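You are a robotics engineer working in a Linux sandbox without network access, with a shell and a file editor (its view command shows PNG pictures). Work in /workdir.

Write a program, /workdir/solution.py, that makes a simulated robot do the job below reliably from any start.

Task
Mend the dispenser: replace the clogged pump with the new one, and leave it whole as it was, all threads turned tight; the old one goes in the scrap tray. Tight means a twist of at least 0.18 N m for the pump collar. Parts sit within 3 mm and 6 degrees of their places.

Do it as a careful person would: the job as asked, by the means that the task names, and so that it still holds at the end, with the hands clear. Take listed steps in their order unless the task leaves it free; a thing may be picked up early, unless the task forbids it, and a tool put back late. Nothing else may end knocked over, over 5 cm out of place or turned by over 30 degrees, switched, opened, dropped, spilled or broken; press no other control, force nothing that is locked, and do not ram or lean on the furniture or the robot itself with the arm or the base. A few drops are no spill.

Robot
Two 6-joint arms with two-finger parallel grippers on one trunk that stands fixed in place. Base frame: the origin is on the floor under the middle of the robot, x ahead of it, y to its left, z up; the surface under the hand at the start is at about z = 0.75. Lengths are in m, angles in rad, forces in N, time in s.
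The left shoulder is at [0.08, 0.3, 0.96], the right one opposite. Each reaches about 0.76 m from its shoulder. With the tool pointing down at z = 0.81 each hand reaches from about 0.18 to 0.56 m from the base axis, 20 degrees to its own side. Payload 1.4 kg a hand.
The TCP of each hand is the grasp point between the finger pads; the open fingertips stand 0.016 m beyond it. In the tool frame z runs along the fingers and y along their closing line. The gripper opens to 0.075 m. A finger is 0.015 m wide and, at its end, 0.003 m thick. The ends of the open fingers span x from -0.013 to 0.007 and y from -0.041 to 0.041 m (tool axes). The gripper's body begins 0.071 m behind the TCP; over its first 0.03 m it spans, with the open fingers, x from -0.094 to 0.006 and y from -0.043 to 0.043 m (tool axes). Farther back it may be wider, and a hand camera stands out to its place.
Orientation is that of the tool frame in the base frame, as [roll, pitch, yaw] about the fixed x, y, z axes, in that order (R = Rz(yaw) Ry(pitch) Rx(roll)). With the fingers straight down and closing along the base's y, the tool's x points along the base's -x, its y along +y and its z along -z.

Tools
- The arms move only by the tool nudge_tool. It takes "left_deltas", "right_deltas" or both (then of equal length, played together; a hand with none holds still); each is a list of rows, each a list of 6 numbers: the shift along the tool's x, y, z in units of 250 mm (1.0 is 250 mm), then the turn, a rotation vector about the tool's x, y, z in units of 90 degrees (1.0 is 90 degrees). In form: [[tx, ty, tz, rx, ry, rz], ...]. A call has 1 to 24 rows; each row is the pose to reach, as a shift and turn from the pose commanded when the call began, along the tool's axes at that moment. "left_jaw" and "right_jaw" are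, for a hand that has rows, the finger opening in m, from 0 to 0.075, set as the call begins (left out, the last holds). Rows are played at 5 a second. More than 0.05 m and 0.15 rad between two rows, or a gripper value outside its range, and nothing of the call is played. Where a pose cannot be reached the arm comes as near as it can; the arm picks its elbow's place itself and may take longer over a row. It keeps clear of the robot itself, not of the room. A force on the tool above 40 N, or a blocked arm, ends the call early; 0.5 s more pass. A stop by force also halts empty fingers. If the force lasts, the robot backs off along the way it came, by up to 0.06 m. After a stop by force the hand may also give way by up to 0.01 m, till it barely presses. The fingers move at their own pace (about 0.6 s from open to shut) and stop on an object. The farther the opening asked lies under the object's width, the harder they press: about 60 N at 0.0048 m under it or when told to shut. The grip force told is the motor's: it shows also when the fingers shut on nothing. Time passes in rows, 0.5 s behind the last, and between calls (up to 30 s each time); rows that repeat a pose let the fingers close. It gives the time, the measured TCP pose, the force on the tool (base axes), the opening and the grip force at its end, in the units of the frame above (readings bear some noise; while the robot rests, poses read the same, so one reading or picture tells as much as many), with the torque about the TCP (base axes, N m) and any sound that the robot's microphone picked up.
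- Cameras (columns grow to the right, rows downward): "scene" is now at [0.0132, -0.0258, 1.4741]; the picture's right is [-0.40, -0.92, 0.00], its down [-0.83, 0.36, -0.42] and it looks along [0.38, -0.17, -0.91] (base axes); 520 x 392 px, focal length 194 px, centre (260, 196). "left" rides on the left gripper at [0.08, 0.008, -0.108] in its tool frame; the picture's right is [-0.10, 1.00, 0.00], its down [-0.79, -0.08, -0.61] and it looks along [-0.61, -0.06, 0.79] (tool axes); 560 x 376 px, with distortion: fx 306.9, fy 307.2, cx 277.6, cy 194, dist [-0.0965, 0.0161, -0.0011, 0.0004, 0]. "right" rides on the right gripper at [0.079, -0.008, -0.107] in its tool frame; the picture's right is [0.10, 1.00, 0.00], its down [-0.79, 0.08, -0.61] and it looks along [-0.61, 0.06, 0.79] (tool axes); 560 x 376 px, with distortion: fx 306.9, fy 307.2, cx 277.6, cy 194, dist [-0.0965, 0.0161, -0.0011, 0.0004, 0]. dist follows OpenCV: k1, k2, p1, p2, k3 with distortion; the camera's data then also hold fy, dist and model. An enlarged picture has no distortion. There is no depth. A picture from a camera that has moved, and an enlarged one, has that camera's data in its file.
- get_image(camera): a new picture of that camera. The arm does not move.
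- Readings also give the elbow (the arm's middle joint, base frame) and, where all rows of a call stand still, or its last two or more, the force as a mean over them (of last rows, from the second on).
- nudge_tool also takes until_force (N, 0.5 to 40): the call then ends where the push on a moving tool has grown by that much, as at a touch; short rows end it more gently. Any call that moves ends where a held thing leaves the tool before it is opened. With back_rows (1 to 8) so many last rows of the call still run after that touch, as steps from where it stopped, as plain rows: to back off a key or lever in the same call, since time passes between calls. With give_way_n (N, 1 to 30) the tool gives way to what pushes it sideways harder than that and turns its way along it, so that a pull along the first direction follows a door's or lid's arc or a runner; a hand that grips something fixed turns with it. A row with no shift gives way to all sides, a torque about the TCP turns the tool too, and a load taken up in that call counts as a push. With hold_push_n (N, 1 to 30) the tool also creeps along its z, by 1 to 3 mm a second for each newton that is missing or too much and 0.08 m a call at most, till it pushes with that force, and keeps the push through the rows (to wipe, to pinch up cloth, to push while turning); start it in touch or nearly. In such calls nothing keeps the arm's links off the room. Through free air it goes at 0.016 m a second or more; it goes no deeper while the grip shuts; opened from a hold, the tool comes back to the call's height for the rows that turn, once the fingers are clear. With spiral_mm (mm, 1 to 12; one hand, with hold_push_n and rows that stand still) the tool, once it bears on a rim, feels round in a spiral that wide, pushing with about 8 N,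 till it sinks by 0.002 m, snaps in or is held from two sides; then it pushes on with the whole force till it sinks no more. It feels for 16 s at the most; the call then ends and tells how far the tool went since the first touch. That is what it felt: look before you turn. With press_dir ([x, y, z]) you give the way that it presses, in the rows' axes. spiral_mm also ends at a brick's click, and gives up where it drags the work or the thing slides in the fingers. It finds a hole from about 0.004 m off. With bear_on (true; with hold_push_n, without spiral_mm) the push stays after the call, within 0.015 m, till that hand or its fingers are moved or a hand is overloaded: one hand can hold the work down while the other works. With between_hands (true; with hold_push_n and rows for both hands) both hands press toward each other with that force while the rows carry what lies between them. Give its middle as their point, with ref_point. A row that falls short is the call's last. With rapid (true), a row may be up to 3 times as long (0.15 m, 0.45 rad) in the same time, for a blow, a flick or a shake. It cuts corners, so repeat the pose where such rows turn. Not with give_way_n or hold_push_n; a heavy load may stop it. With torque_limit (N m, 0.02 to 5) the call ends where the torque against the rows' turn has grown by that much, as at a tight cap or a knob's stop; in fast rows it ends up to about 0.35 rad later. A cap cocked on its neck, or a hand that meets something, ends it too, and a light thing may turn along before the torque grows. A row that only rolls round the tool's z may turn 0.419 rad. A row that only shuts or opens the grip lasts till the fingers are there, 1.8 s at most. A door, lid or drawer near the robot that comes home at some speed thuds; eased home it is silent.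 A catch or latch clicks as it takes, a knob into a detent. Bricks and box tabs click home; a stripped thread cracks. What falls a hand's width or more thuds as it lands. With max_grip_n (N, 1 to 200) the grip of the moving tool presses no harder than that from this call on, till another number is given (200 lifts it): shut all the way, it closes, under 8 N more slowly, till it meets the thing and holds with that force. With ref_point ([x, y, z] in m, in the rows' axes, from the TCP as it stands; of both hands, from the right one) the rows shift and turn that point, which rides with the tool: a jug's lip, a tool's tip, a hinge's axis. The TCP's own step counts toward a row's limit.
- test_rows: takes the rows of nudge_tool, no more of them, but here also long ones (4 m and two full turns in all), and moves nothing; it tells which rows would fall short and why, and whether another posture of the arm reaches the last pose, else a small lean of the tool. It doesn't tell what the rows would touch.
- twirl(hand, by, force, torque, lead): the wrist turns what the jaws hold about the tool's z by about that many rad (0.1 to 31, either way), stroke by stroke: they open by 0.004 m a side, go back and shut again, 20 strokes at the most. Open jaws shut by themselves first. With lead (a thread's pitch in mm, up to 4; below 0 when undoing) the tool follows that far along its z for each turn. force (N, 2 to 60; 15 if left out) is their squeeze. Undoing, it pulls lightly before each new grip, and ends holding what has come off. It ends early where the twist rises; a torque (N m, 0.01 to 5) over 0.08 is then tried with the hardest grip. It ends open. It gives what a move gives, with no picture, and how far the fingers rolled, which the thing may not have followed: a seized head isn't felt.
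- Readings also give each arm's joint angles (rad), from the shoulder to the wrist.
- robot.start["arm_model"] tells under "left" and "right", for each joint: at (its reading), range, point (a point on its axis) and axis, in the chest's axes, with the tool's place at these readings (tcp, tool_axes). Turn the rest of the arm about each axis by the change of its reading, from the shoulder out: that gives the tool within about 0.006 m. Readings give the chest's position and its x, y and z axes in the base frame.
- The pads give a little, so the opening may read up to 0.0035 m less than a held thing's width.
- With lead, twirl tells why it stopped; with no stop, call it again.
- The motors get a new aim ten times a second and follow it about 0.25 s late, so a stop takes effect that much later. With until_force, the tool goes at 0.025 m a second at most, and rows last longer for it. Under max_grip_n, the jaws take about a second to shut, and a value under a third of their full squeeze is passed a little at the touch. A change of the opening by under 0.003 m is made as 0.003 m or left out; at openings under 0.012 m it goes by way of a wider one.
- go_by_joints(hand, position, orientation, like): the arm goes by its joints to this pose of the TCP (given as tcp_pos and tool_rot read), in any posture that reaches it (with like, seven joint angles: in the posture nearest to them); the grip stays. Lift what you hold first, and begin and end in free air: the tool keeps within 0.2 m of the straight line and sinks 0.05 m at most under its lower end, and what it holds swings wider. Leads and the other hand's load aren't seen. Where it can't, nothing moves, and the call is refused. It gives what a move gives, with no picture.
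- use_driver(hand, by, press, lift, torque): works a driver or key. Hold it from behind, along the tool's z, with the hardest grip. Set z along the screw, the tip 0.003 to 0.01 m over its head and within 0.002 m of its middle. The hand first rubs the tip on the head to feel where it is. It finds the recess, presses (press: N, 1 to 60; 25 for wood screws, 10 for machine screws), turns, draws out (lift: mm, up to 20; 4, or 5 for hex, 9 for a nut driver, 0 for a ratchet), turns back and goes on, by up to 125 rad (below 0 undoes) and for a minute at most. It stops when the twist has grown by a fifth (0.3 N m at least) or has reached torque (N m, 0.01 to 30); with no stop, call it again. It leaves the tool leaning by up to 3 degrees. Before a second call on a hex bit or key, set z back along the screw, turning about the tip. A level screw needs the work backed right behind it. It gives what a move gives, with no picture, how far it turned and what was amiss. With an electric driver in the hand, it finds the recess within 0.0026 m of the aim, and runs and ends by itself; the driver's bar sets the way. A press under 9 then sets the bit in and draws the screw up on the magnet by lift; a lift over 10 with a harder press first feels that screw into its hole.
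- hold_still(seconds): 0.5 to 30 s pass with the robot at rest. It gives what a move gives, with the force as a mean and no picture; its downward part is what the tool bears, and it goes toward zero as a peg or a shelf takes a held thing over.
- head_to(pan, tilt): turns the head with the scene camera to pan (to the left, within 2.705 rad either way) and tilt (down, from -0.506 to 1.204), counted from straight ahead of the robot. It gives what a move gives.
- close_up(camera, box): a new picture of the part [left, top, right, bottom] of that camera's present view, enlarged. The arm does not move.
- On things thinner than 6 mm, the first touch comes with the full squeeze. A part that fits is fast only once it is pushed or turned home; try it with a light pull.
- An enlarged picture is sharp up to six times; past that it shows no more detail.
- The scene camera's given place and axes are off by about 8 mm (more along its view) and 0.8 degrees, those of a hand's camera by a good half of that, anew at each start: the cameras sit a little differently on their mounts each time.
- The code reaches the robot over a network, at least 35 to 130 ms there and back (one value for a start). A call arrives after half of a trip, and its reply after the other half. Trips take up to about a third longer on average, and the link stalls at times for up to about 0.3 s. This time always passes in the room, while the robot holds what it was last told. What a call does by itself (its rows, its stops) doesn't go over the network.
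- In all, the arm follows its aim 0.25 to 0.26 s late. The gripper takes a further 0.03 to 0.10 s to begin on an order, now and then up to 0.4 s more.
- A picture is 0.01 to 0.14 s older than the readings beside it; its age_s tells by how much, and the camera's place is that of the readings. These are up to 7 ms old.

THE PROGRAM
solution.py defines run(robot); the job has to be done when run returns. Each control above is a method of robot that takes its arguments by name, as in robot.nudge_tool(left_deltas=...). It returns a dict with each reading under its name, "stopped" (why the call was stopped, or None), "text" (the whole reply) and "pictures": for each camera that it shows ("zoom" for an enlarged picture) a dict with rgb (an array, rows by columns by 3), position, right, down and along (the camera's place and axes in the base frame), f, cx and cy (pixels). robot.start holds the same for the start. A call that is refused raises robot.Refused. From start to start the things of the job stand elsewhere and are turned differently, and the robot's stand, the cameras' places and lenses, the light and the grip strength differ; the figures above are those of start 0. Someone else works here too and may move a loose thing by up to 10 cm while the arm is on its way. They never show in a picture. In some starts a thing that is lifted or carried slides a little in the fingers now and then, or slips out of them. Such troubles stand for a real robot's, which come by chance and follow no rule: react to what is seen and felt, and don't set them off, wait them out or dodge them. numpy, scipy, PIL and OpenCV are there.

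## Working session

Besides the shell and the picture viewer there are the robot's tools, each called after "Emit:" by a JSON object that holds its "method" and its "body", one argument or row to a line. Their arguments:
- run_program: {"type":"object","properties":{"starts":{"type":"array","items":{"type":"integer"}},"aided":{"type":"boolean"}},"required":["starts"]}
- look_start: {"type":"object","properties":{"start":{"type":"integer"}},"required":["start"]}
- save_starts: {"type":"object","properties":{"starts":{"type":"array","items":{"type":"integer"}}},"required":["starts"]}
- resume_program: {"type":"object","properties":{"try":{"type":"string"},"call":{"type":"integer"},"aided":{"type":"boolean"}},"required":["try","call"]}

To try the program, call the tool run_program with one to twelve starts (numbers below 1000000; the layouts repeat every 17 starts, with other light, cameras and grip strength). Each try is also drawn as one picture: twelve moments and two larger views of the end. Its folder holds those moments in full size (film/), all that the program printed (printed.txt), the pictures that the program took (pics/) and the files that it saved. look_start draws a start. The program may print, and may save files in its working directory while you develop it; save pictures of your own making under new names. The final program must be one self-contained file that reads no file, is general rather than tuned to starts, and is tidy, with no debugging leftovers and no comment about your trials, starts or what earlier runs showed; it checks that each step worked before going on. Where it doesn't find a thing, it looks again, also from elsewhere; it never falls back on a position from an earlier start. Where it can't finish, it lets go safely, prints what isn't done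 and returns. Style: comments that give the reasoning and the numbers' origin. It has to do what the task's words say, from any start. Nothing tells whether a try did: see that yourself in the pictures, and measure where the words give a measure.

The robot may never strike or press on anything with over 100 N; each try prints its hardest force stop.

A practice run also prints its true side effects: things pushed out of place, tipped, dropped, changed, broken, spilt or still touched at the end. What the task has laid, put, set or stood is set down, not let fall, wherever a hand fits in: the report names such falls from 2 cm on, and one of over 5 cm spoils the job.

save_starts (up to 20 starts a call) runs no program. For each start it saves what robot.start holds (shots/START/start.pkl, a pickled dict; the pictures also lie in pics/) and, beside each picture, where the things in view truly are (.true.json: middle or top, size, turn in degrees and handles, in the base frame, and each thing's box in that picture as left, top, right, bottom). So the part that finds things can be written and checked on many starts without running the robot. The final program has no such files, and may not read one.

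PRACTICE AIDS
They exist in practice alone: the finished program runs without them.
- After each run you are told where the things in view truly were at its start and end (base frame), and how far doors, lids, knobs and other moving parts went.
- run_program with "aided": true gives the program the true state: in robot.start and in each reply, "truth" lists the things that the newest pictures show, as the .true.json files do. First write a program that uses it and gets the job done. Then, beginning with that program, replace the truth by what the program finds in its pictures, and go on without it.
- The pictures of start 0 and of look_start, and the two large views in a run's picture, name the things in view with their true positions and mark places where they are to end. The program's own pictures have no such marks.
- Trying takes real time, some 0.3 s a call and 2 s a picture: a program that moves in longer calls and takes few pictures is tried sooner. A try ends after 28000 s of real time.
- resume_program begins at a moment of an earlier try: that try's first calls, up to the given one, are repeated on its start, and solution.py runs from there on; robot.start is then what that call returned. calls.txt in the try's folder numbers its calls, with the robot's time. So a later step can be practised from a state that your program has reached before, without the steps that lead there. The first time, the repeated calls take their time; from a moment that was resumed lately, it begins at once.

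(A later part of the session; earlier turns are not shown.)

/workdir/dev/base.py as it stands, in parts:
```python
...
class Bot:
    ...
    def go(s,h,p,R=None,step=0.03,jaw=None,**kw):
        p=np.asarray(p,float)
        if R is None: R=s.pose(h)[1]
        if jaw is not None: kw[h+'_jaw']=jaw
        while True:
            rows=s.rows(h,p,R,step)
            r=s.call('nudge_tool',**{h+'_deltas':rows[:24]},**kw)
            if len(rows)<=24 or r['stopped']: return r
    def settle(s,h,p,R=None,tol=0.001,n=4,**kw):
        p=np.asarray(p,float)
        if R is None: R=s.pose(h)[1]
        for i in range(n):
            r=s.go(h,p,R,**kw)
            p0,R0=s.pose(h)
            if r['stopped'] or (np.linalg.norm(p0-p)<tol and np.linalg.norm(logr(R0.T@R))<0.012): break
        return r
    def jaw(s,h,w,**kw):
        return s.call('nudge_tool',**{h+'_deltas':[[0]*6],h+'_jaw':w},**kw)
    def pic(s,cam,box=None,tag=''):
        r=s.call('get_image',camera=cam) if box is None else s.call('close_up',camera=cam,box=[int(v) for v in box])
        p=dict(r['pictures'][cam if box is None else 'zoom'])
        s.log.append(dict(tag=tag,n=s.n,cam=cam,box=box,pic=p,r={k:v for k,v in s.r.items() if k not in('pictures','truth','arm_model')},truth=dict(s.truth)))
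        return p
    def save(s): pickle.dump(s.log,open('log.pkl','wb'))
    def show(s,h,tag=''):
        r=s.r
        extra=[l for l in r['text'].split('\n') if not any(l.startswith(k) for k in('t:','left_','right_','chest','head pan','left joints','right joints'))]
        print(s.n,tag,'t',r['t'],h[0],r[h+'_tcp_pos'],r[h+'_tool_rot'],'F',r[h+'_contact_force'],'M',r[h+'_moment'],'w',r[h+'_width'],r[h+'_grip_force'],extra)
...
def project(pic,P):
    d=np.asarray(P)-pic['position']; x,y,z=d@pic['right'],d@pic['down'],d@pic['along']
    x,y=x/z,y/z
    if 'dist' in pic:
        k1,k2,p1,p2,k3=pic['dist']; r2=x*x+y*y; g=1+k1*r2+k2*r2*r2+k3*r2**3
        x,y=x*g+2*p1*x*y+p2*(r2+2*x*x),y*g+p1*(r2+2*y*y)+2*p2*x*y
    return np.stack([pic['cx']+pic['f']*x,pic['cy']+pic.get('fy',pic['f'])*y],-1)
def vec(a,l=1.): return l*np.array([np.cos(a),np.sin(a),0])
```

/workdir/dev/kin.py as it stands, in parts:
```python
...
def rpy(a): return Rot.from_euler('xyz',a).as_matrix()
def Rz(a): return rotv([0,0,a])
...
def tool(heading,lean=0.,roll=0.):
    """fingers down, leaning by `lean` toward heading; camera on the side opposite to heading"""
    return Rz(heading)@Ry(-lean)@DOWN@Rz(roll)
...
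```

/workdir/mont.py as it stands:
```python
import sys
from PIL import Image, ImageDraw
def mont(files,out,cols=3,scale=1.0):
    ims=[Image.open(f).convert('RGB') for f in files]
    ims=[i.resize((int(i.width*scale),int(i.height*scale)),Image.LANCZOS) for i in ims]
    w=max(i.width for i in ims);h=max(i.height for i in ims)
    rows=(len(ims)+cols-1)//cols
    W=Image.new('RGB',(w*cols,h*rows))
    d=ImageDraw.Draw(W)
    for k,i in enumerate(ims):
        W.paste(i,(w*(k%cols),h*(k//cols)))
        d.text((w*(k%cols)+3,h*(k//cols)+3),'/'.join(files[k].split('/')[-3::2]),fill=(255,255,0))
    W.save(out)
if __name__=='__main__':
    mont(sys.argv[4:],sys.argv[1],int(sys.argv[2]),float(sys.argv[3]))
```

Emit:
{"method": "run_program", "body": {
  "starts": [1],
  "aided": true
}}

```text
start 1: the program ran to its end; ended at 38 s after 43 calls; force stops 0; side effects: none; picture: runs/004_start1/film.png
truly, at the start (base frame, m): hand wash dispenser middle [0.407, 0.029, 0.81], turned -51.0 degrees; new pump middle [0.49, 0.33, 0.826], turned -56.0 degrees; pump head middle [0.404, 0.027, 0.904], turned -51.0 degrees; pump collar middle [0.407, 0.029, 0.867], turned -51.0 degrees; dust cover middle [0.407, 0.029, 0.884], turned -51.0 degrees; disp scrap top [0.433, -0.36, 0.754], turned -69.0 degrees; scrap tray middle [0.433, -0.36, 0.759], turned -69.0 degrees; green spares tray middle [0.49, 0.33, 0.793], turned -56.0 degrees; crumpled wet wipe middle [0.694, -0.226, 0.762], its own corners [[0.628, -0.187, 0.778], [0.66, -0.263, 0.753], [0.73, -0.28, 0.77], [0.719, -0.183, 0.753]], 54% lying open; fresh wet wipe middle [0.74, -0.341, 0.76], its own corners [[0.664, -0.322, 0.76], [0.665, -0.36, 0.76], [0.815, -0.36, 0.76], [0.814, -0.322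, 0.76]], 65% lying open; pack of wet wipes middle [0.74, -0.342, 0.759]; plastic basket middle [0.773, -0.293, 0.788], turned -90.0 degrees; leaflet middle [0.75, 0.085, 0.883], turned -85.0 degrees; folded wet wipe middle [0.808, -0.22, 0.755], its own corners [[0.775, -0.182, 0.753], [0.774, -0.182, 0.753], [0.775, -0.183, 0.754], [0.776, -0.182, 0.754]], 27% lying open; dish cloth middle [0.643, -0.642, 0.751], its own corners [[0.548, -0.543, 0.751], [0.543, -0.731, 0.751], [0.731, -0.738, 0.751], [0.737, -0.55, 0.751]], 100% lying open
truly, at the end (base frame, m): hand wash dispenser middle [0.407, 0.029, 0.81], turned -51.0 degrees; new pump middle [0.49, 0.33, 0.826], turned -56.0 degrees; pump head middle [0.404, 0.027, 0.904], turned -51.0 degrees; pump collar middle [0.407, 0.029, 0.867], turned -51.0 degrees; dust cover middle [0.407, 0.029, 0.884], turned -51.0 degrees; clogged pump middle [0.407, 0.029, 0.839], turned -51.0 degrees; green spares tray middle [0.49, 0.33, 0.793], turned -56.0 degrees; leaflet middle [0.75, 0.085, 0.883], turned -85.0 degrees; scrap tray middle [0.433, -0.36, 0.759], turned -69.0 degrees; crumpled wet wipe middle [0.694, -0.226, 0.762], its own corners [[0.628, -0.187, 0.778], [0.66, -0.263, 0.753], [0.73, -0.28, 0.77], [0.719, -0.183, 0.753]], 54% lying open
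5  t 4.5 l [0.328, 0.0893, 0.9698] [-3.138, 0.349, 2.475] F [-0.4, 1.4, -0.3] M [-0.04, 0.04, -0.01] w 0.075 0.1 []
8  t 6.3 l [0.3598, 0.0647, 0.9705] [3.136, 0.176, 2.48] F [-0.7, 0.4, -0.5] M [0.04, 0.02, 0.02] w 0.075 0.1 []
11  t 8.2 l [0.3607, 0.0655, 0.9583] [3.14, 0.0, 2.475] F [-1.9, 1.4, -0.5] M [-0.03, -0.03, 0.01] w 0.075 0.1 []
14  t 11.2 l [0.3577, 0.0674, 0.9594] [-3.138, -0.002, 1.602] F [-0.6, 1.1, -1.3] M [-0.04, -0.05, 0.02] w 0.075 0.1 []
17  t 15.7 l [0.3598, 0.0656, 0.9606] [-3.138, 0.001, -2.936] F [-2.8, 1.5, -2.3] M [0.02, 0.02, -0.02] w 0.075 0.0 []
20  t 19.1 l [0.3275, 0.0904, 0.959] [3.135, 0.697, 2.473] F [0.7, -0.1, 0.3] M [-0.01, 0.0, 0.02] w 0.075 0.0 []
23  t 21.5 l [0.408, 0.0296, 0.9595] [-3.136, 0.174, 2.475] F [-5.7, 5.8, -2.1] M [-0.04, -0.04, -0.04] w 0.075 0.1 []
30  t 28.4 r [0.3284, -0.0328, 0.899] [-3.133, 0.784, -2.452] F [0.5, 1.0, 1.2] M [-0.02, -0.02, 0.01] w 0.075 0.0 []
33  t 30.8 r [0.3293, -0.0353, 0.8693] [3.13, 1.218, -2.471] F [0.5, -0.2, 3.1] M [-0.08, 0.05, 0.04] w 0.075 0.1 []
36  t 32.6 r [0.353, -0.0143, 0.8343] [-3.126, 1.225, -2.449] F [-0.6, -1.3, -2.8] M [0.03, -0.06, 0.0] w 0.075 0.1 []
39  t 34.4 r [0.3942, 0.0198, 0.8278] [3.134, 1.218, -2.462] F [1.5, 1.4, -1.6] M [0.02, -0.04, 0.01] w 0.075 0.0 []
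```

```bash
cd /workdir; ls runs/004_start1/pics/*.png; python3 mont.py m.png 4 0.9 $(ls runs/004_start1/pics/*.png | tail -n +4)
```

```text
runs/004_start1/pics/000_left.png
runs/004_start1/pics/000_right.png
runs/004_start1/pics/000_scene.png
runs/004_start1/pics/001_zoom.png
runs/004_start1/pics/002_zoom.png
runs/004_start1/pics/006_left.png
runs/004_start1/pics/010_left.png
runs/004_start1/pics/013_left.png
runs/004_start1/pics/017_left.png
runs/004_start1/pics/020_left.png
runs/004_start1/pics/024_left.png
runs/004_start1/pics/027_left.png
runs/004_start1/pics/028_zoom.png
runs/004_start1/pics/029_scene.png
runs/004_start1/pics/035_right.png
runs/004_start1/pics/038_right.png
runs/004_start1/pics/041_right.png
runs/004_start1/pics/045_right.png
runs/004_start1/pics/046_scene.png
runs/004_start1/pics/048_left.png
```

View /workdir/m.png

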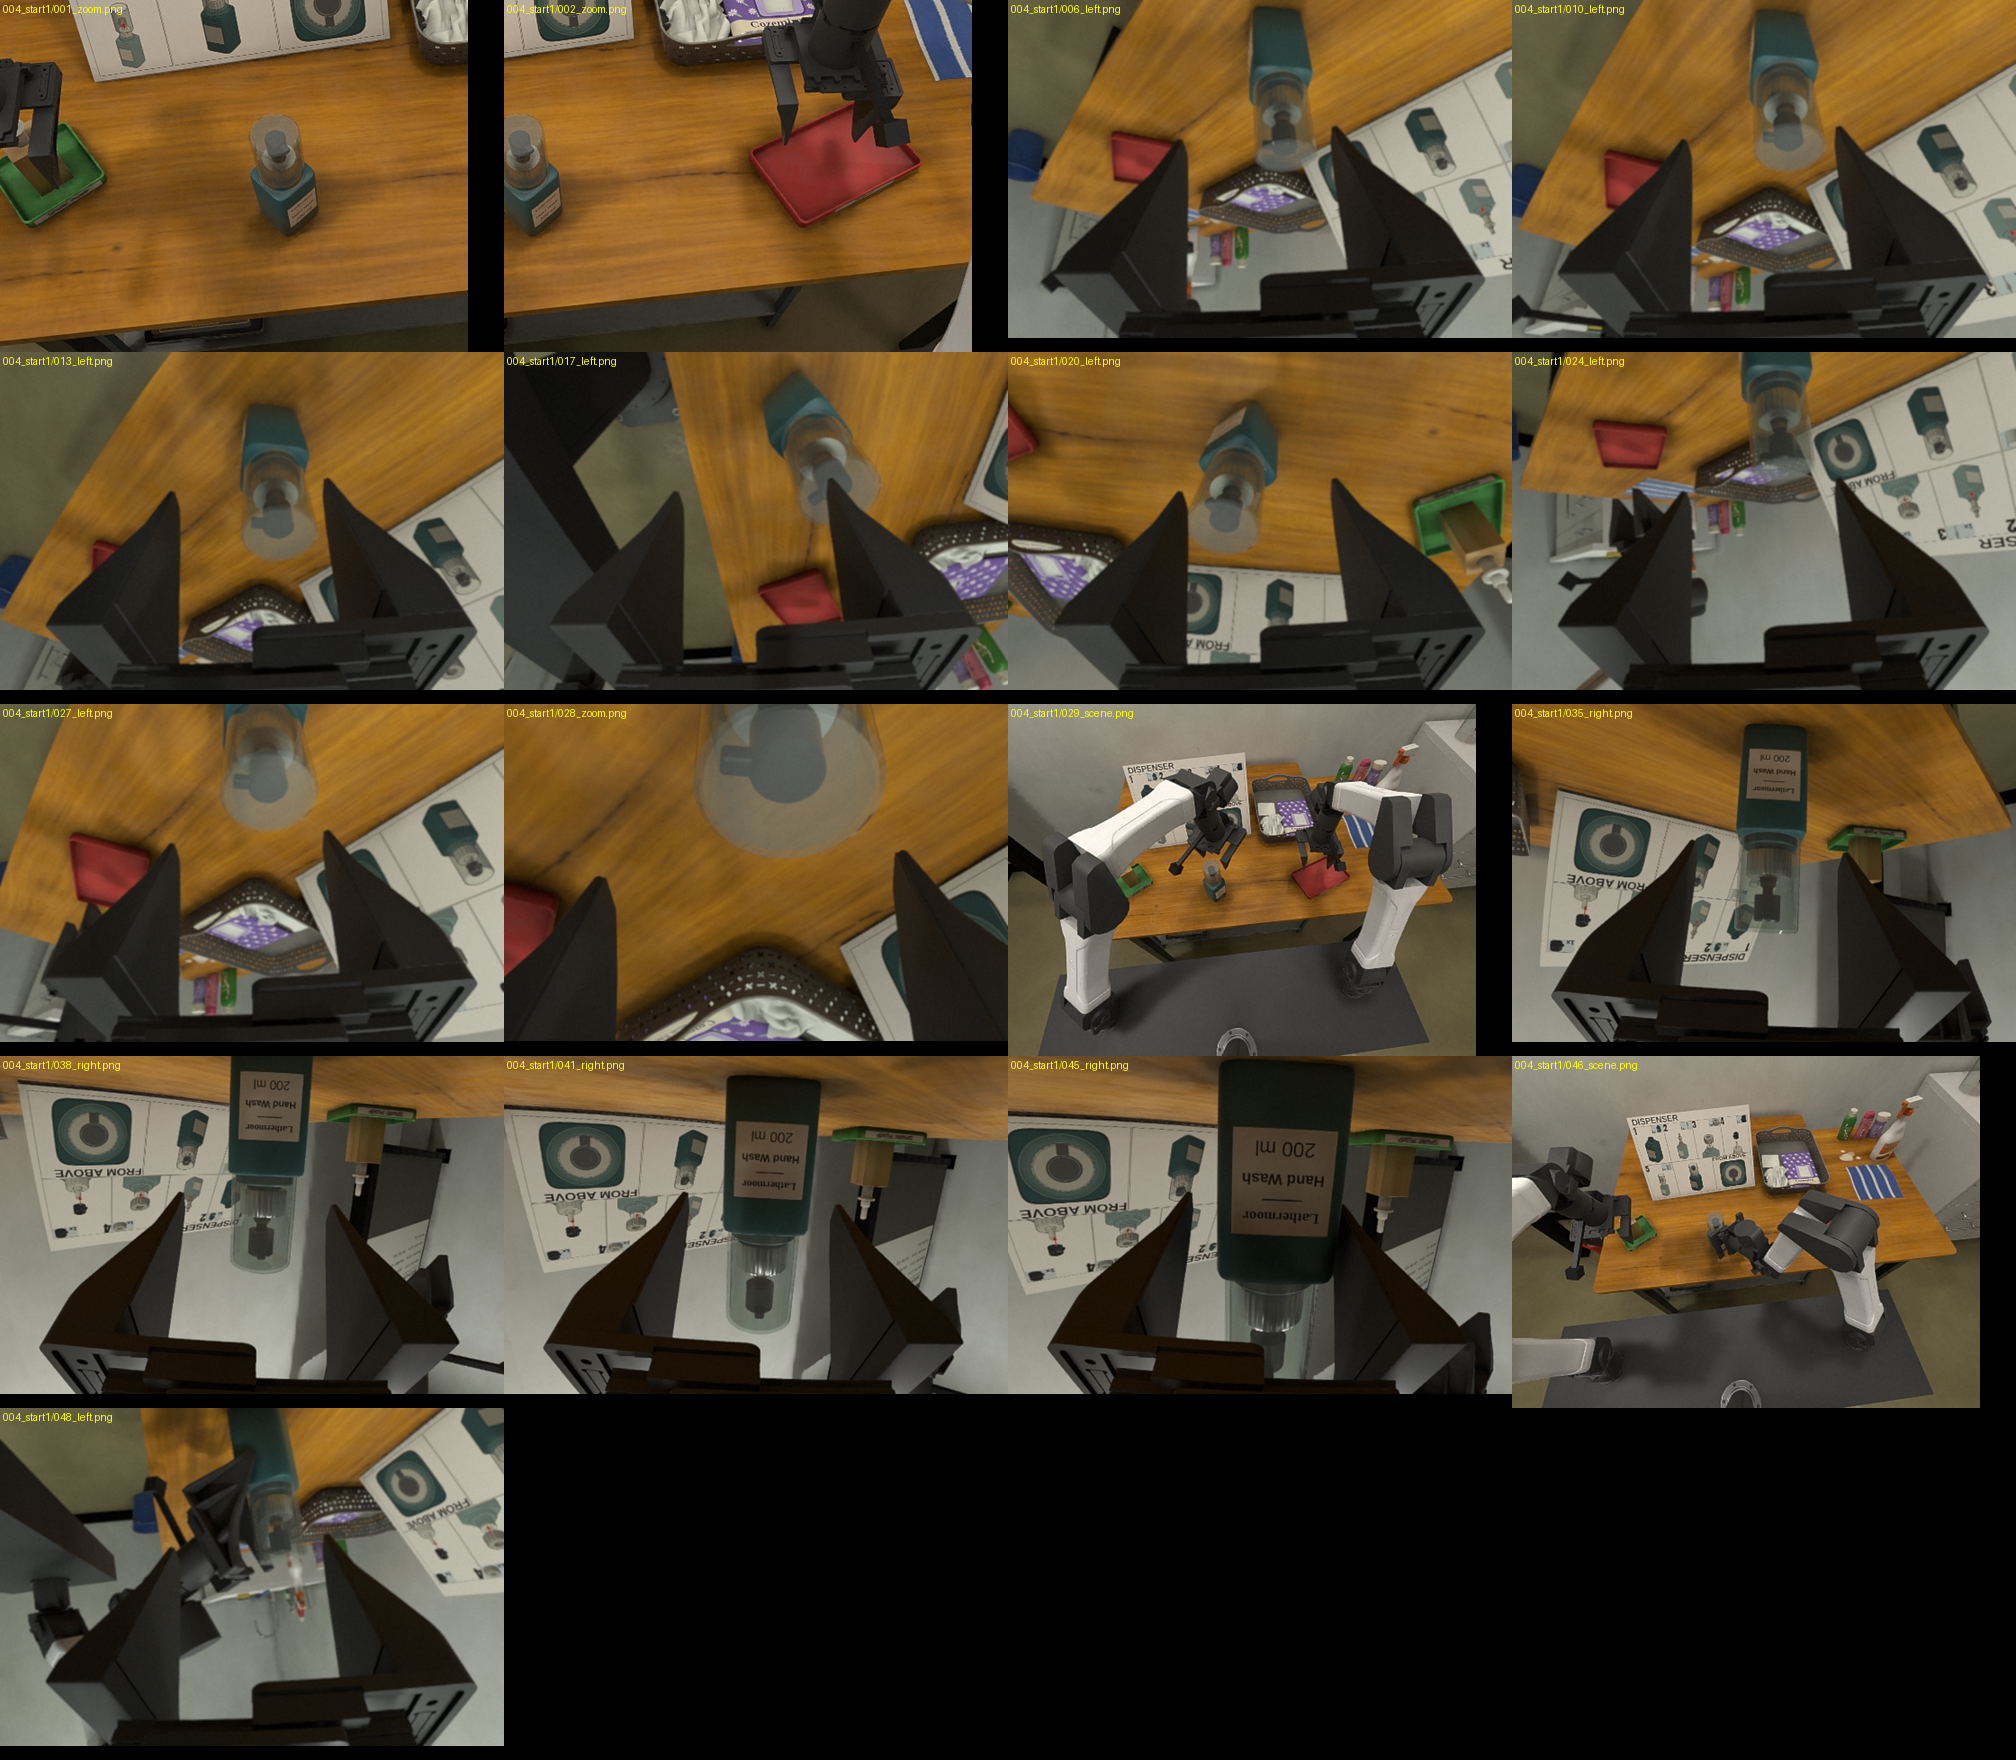

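```bash
cd /workdir; cat > dev/ov.py <<'EOF'
import sys,pickle,cv2
exec(open('/workdir/dev/kin.py').read());exec(open('/workdir/dev/base.py').read())
def circle(c,r,z,n=60):
    a=np.linspace(0,2*np.pi,n); return np.c_[c[0]+r*np.cos(a),c[1]+r*np.sin(a),np.full(n,z)]
def rect(c,yaw,sx,sy,z,rad=0.):
    P=[]
    for k,(i,j) in enumerate([(1,1),(-1,1),(-1,-1),(1,-1)]):
        for a in np.linspace(0,np.pi/2,6)+k*np.pi/2:
            P.append([i*(sx/2-rad)+rad*np.cos(a),j*(sy/2-rad)+rad*np.sin(a),0])
    P.append(P[0]); P=np.array(P)@Rz(yaw).T
    P=np.concatenate([np.linspace(P[i],P[i+1],5) for i in range(len(P)-1)])
    return P+[c[0],c[1],z]
def draw(im,pic,P,col,sc=1):
    d=(P-pic['position'])@pic['along']; 
    uv=project(pic,P); off=np.linalg.norm(np.cross(P-pic['position'],pic['along']),axis=1)/np.maximum(d,1e-6)
    for i in range(len(P)-1):
        if d[i]>0.01 and d[i+1]>0.01 and off[i]<1.5:
            cv2.line(im,tuple(int(v) for v in (uv[i]*sc-0.5)*16),tuple(int(v) for v in (uv[i+1]*sc-0.5)*16),col,1,cv2.LINE_AA,4)
def tile(ims,cols,out):
    h=max(i.shape[0] for i in ims);w=max(i.shape[1] for i in ims)
    W=np.zeros((h*((len(ims)+cols-1)//cols),w*cols,3),np.uint8)
    for k,i in enumerate(ims): W[h*(k//cols):h*(k//cols)+i.shape[0],w*(k%cols):w*(k%cols)+i.shape[1]]=i
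    cv2.imwrite(out,W[...,::-1])
if __name__=='__main__':
    L=pickle.load(open(sys.argv[1]+'/log.pkl','rb')); ims=[]
    for k in eval(sys.argv[2]):
        e=L[k]; pic=e['pic']; im=np.array(pic['rgb']); T=e['truth']
        t=T['hand wash dispenser']; c=t['centre']; y=np.radians(t['yaw'])
        for P in [rect(c,y,.058,.058,.75,.01),rect(c,y,.058,.058,.84,.01),circle(c,.027,.923),circle(c,.011,.915),circle(c,.019,.878)]: draw(im,pic,P,(255,0,255))
        t=T['scrap tray']; draw(im,pic,rect(t['centre'],np.radians(t['yaw']),.19,.12,.768,.01),(0,255,255))
        t=T['green spares tray']; draw(im,pic,rect(t['centre'],np.radians(t['yaw']),.11,.11,.765,.01),(0,255,255))
        if e['cam']!='scene':
            h=e['cam']; p=np.array(e['r'][h+'_tcp_pos']); R=rpy(e['r'][h+'_tool_rot']); w=e['r'][h+'_width']/2
            for sg in(-1,1): draw(im,pic,p+np.array([[0.007,sg*w,-.01],[0.003,sg*w,.016],[-.003,sg*w,.016],[-.013,sg*w,-.01]])@R.T,(0,255,0))
        ims.append(im)
    tile(ims,3,'/workdir/m.png')
EOF
python3 dev/ov.py runs/004_start1 "[0,2,4,5,6,7,11,13,14]"
```

```text
(no output)
```

View /workdir/m.png

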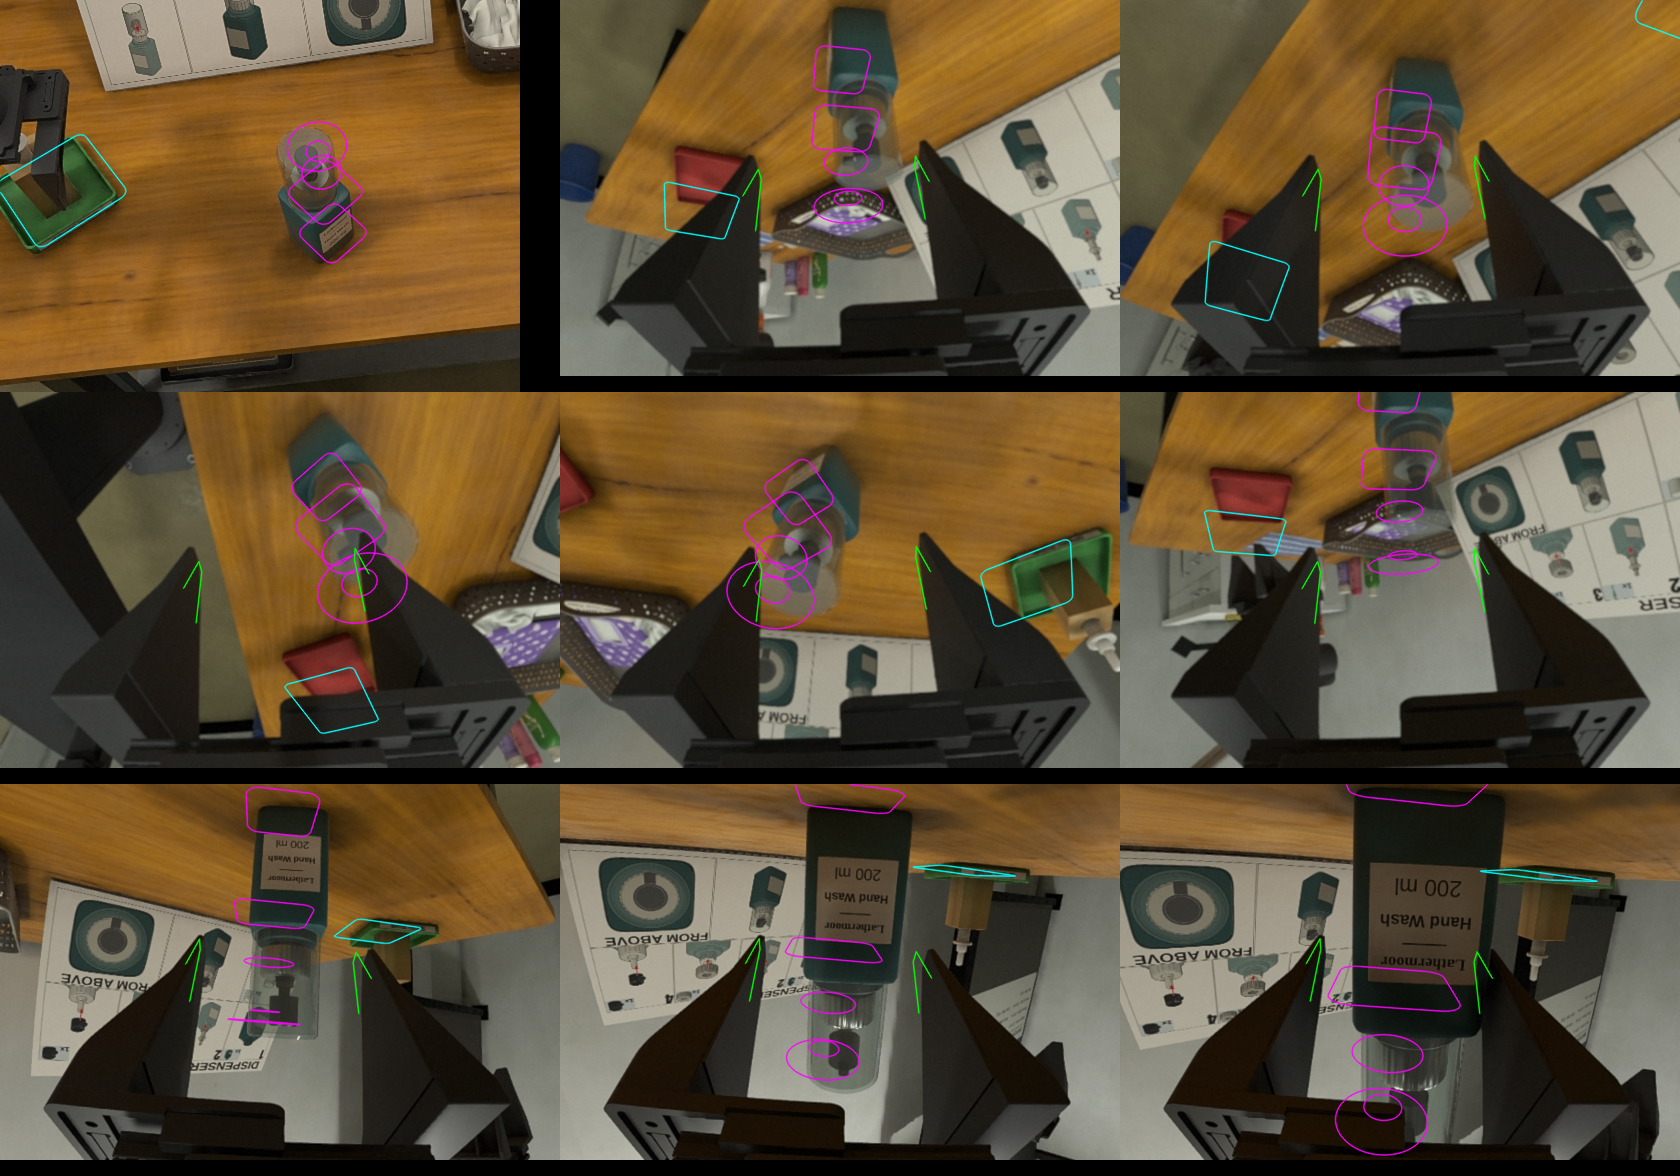

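```bash
cd /workdir; cat > dev/e3.py <<'EOF'
def run(robot):
    b=Bot(robot); D=np.radians
    t=b.truth['hand wash dispenser']; c=np.array(t['centre']); c[2]=0; yaw=D(t['yaw'])
    Z=np.array([0,0,1.])
    b.go('left',[0.33,0.3,0.97],tool(0,D(10)))
    hr=np.arctan2(c[1]+0.3,c[0]-0.06); hr=yaw+np.round((hr-yaw)/(np.pi/2))*np.pi/2
    b.go('right',[0.36,-0.2,0.92],tool(D(20),D(30)))
    b.settle('right',c-vec(hr,0.05)+0.89*Z,tool(hr,D(55)),n=2)
    b.pic('right',None,'R'); b.pic('right',[170,0,450,188]); b.pic('right',[190,120,430,281]);
    b.settle('right',c-vec(hr+0.6,0.05)+0.90*Z,tool(hr+0.6,D(35)),n=2)
    b.pic('right',None,'R'); b.pic('right',[170,0,450,188]); b.pic('right',[190,80,430,241]);
    s=np.array(b.truth['new pump']['centre']); s[2]=0
    b.settle('left',s-vec(0,0.04)+0.89*Z,tool(0,D(55)),n=2)
    b.pic('left',None,'L'); b.pic('left',[200,40,380,160])
    b.settle('left',[0.35,0.2,0.90],tool(0,0),n=2)
    for w in (0.075,0.04,0.015,0.0):
        b.jaw('left',w); b.show('left'); b.pic('left',None,'F')
    b.pic('left',[220,110,340,190])
    b.jaw('left',0.04)
    b.settle('left',[0.30,0.10,0.98],tool(0,0),n=2)
    b.settle('right',[0.30,-0.04,0.96],tool(D(80),D(60)),n=2)
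    b.pic('right'); b.pic('right',[190,80,430,241])
    b.save()
EOF
cat dev/kin.py dev/base.py dev/e3.py > solution.py
```

```text
(no output)
```

Emit:
{"method": "run_program", "body": {
  "starts": [1],
  "aided": true
}}

```text
start 1: the program ran to its end; ended at 25 s after 34 calls; force stops 0; side effects: none; picture: runs/005_start1/film.png
truly, at the start (base frame, m): hand wash dispenser middle [0.407, 0.029, 0.81], turned -51.0 degrees; new pump middle [0.49, 0.33, 0.826], turned -56.0 degrees; pump head middle [0.404, 0.027, 0.904], turned -51.0 degrees; pump collar middle [0.407, 0.029, 0.867], turned -51.0 degrees; dust cover middle [0.407, 0.029, 0.884], turned -51.0 degrees; disp scrap top [0.433, -0.36, 0.754], turned -69.0 degrees; scrap tray middle [0.433, -0.36, 0.759], turned -69.0 degrees; green spares tray middle [0.49, 0.33, 0.793], turned -56.0 degrees; crumpled wet wipe middle [0.694, -0.226, 0.762], its own corners [[0.628, -0.187, 0.778], [0.66, -0.263, 0.753], [0.73, -0.28, 0.77], [0.719, -0.183, 0.753]], 54% lying open; fresh wet wipe middle [0.74, -0.341, 0.76], its own corners [[0.664, -0.322, 0.76], [0.665, -0.36, 0.76], [0.815, -0.36, 0.76], [0.814, -0.322, 0.76]], 65% lying open; pack of wet wipes middle [0.74, -0.342, 0.759]; plastic basket middle [0.773, -0.293, 0.788], turned -90.0 degrees; leaflet middle [0.75, 0.085, 0.883], turned -85.0 degrees; folded wet wipe middle [0.808, -0.22, 0.755], its own corners [[0.775, -0.182, 0.753], [0.774, -0.182, 0.753], [0.775, -0.183, 0.754], [0.776, -0.182, 0.754]], 27% lying open; dish cloth middle [0.643, -0.642, 0.751], its own corners [[0.548, -0.543, 0.751], [0.543, -0.731, 0.751], [0.731, -0.738, 0.751], [0.737, -0.55, 0.751]], 100% lying open
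truly, at the end (base frame, m): hand wash dispenser middle [0.407, 0.029, 0.81], turned -51.0 degrees; new pump middle [0.49, 0.33, 0.826], turned -56.0 degrees; pump head middle [0.404, 0.027, 0.904], turned -51.0 degrees; pump collar middle [0.407, 0.029, 0.867], turned -51.0 degrees; dust cover middle [0.407, 0.029, 0.884], turned -51.0 degrees; clogged pump middle [0.407, 0.029, 0.839], turned -51.0 degrees; green spares tray middle [0.49, 0.33, 0.793], turned -56.0 degrees; scrap tray middle [0.433, -0.36, 0.759], turned -69.0 degrees
19  t 15.8 l [0.3512, 0.1991, 0.8998] [-3.138, -0.002, -3.138] F [-1.0, 0.2, -0.3] M [-0.01, -0.02, -0.06] w 0.075 0.1 []
21  t 16.8 l [0.3511, 0.1985, 0.8997] [-3.138, 0.0, -3.14] F [0.4, 0.4, 0.0] M [-0.02, 0.02, 0.0] w 0.04 0.0 []
23  t 17.9 l [0.3511, 0.1982, 0.8997] [-3.14, -0.005, -3.135] F [0.3, -0.8, -0.4] M [-0.01, 0.0, -0.01] w 0.015 0.0 []
25  t 18.9 l [0.351, 0.198, 0.8998] [-3.135, -0.007, -3.135] F [-0.8, 0.1, -0.7] M [0.03, 0.05, 0.04] w 0.0 44.6 []
```

```bash
cd /workdir; python3 mont.py m.png 4 0.9 $(ls runs/005_start1/pics/*.png | tail -n +4)
```

```text
(no output)
```

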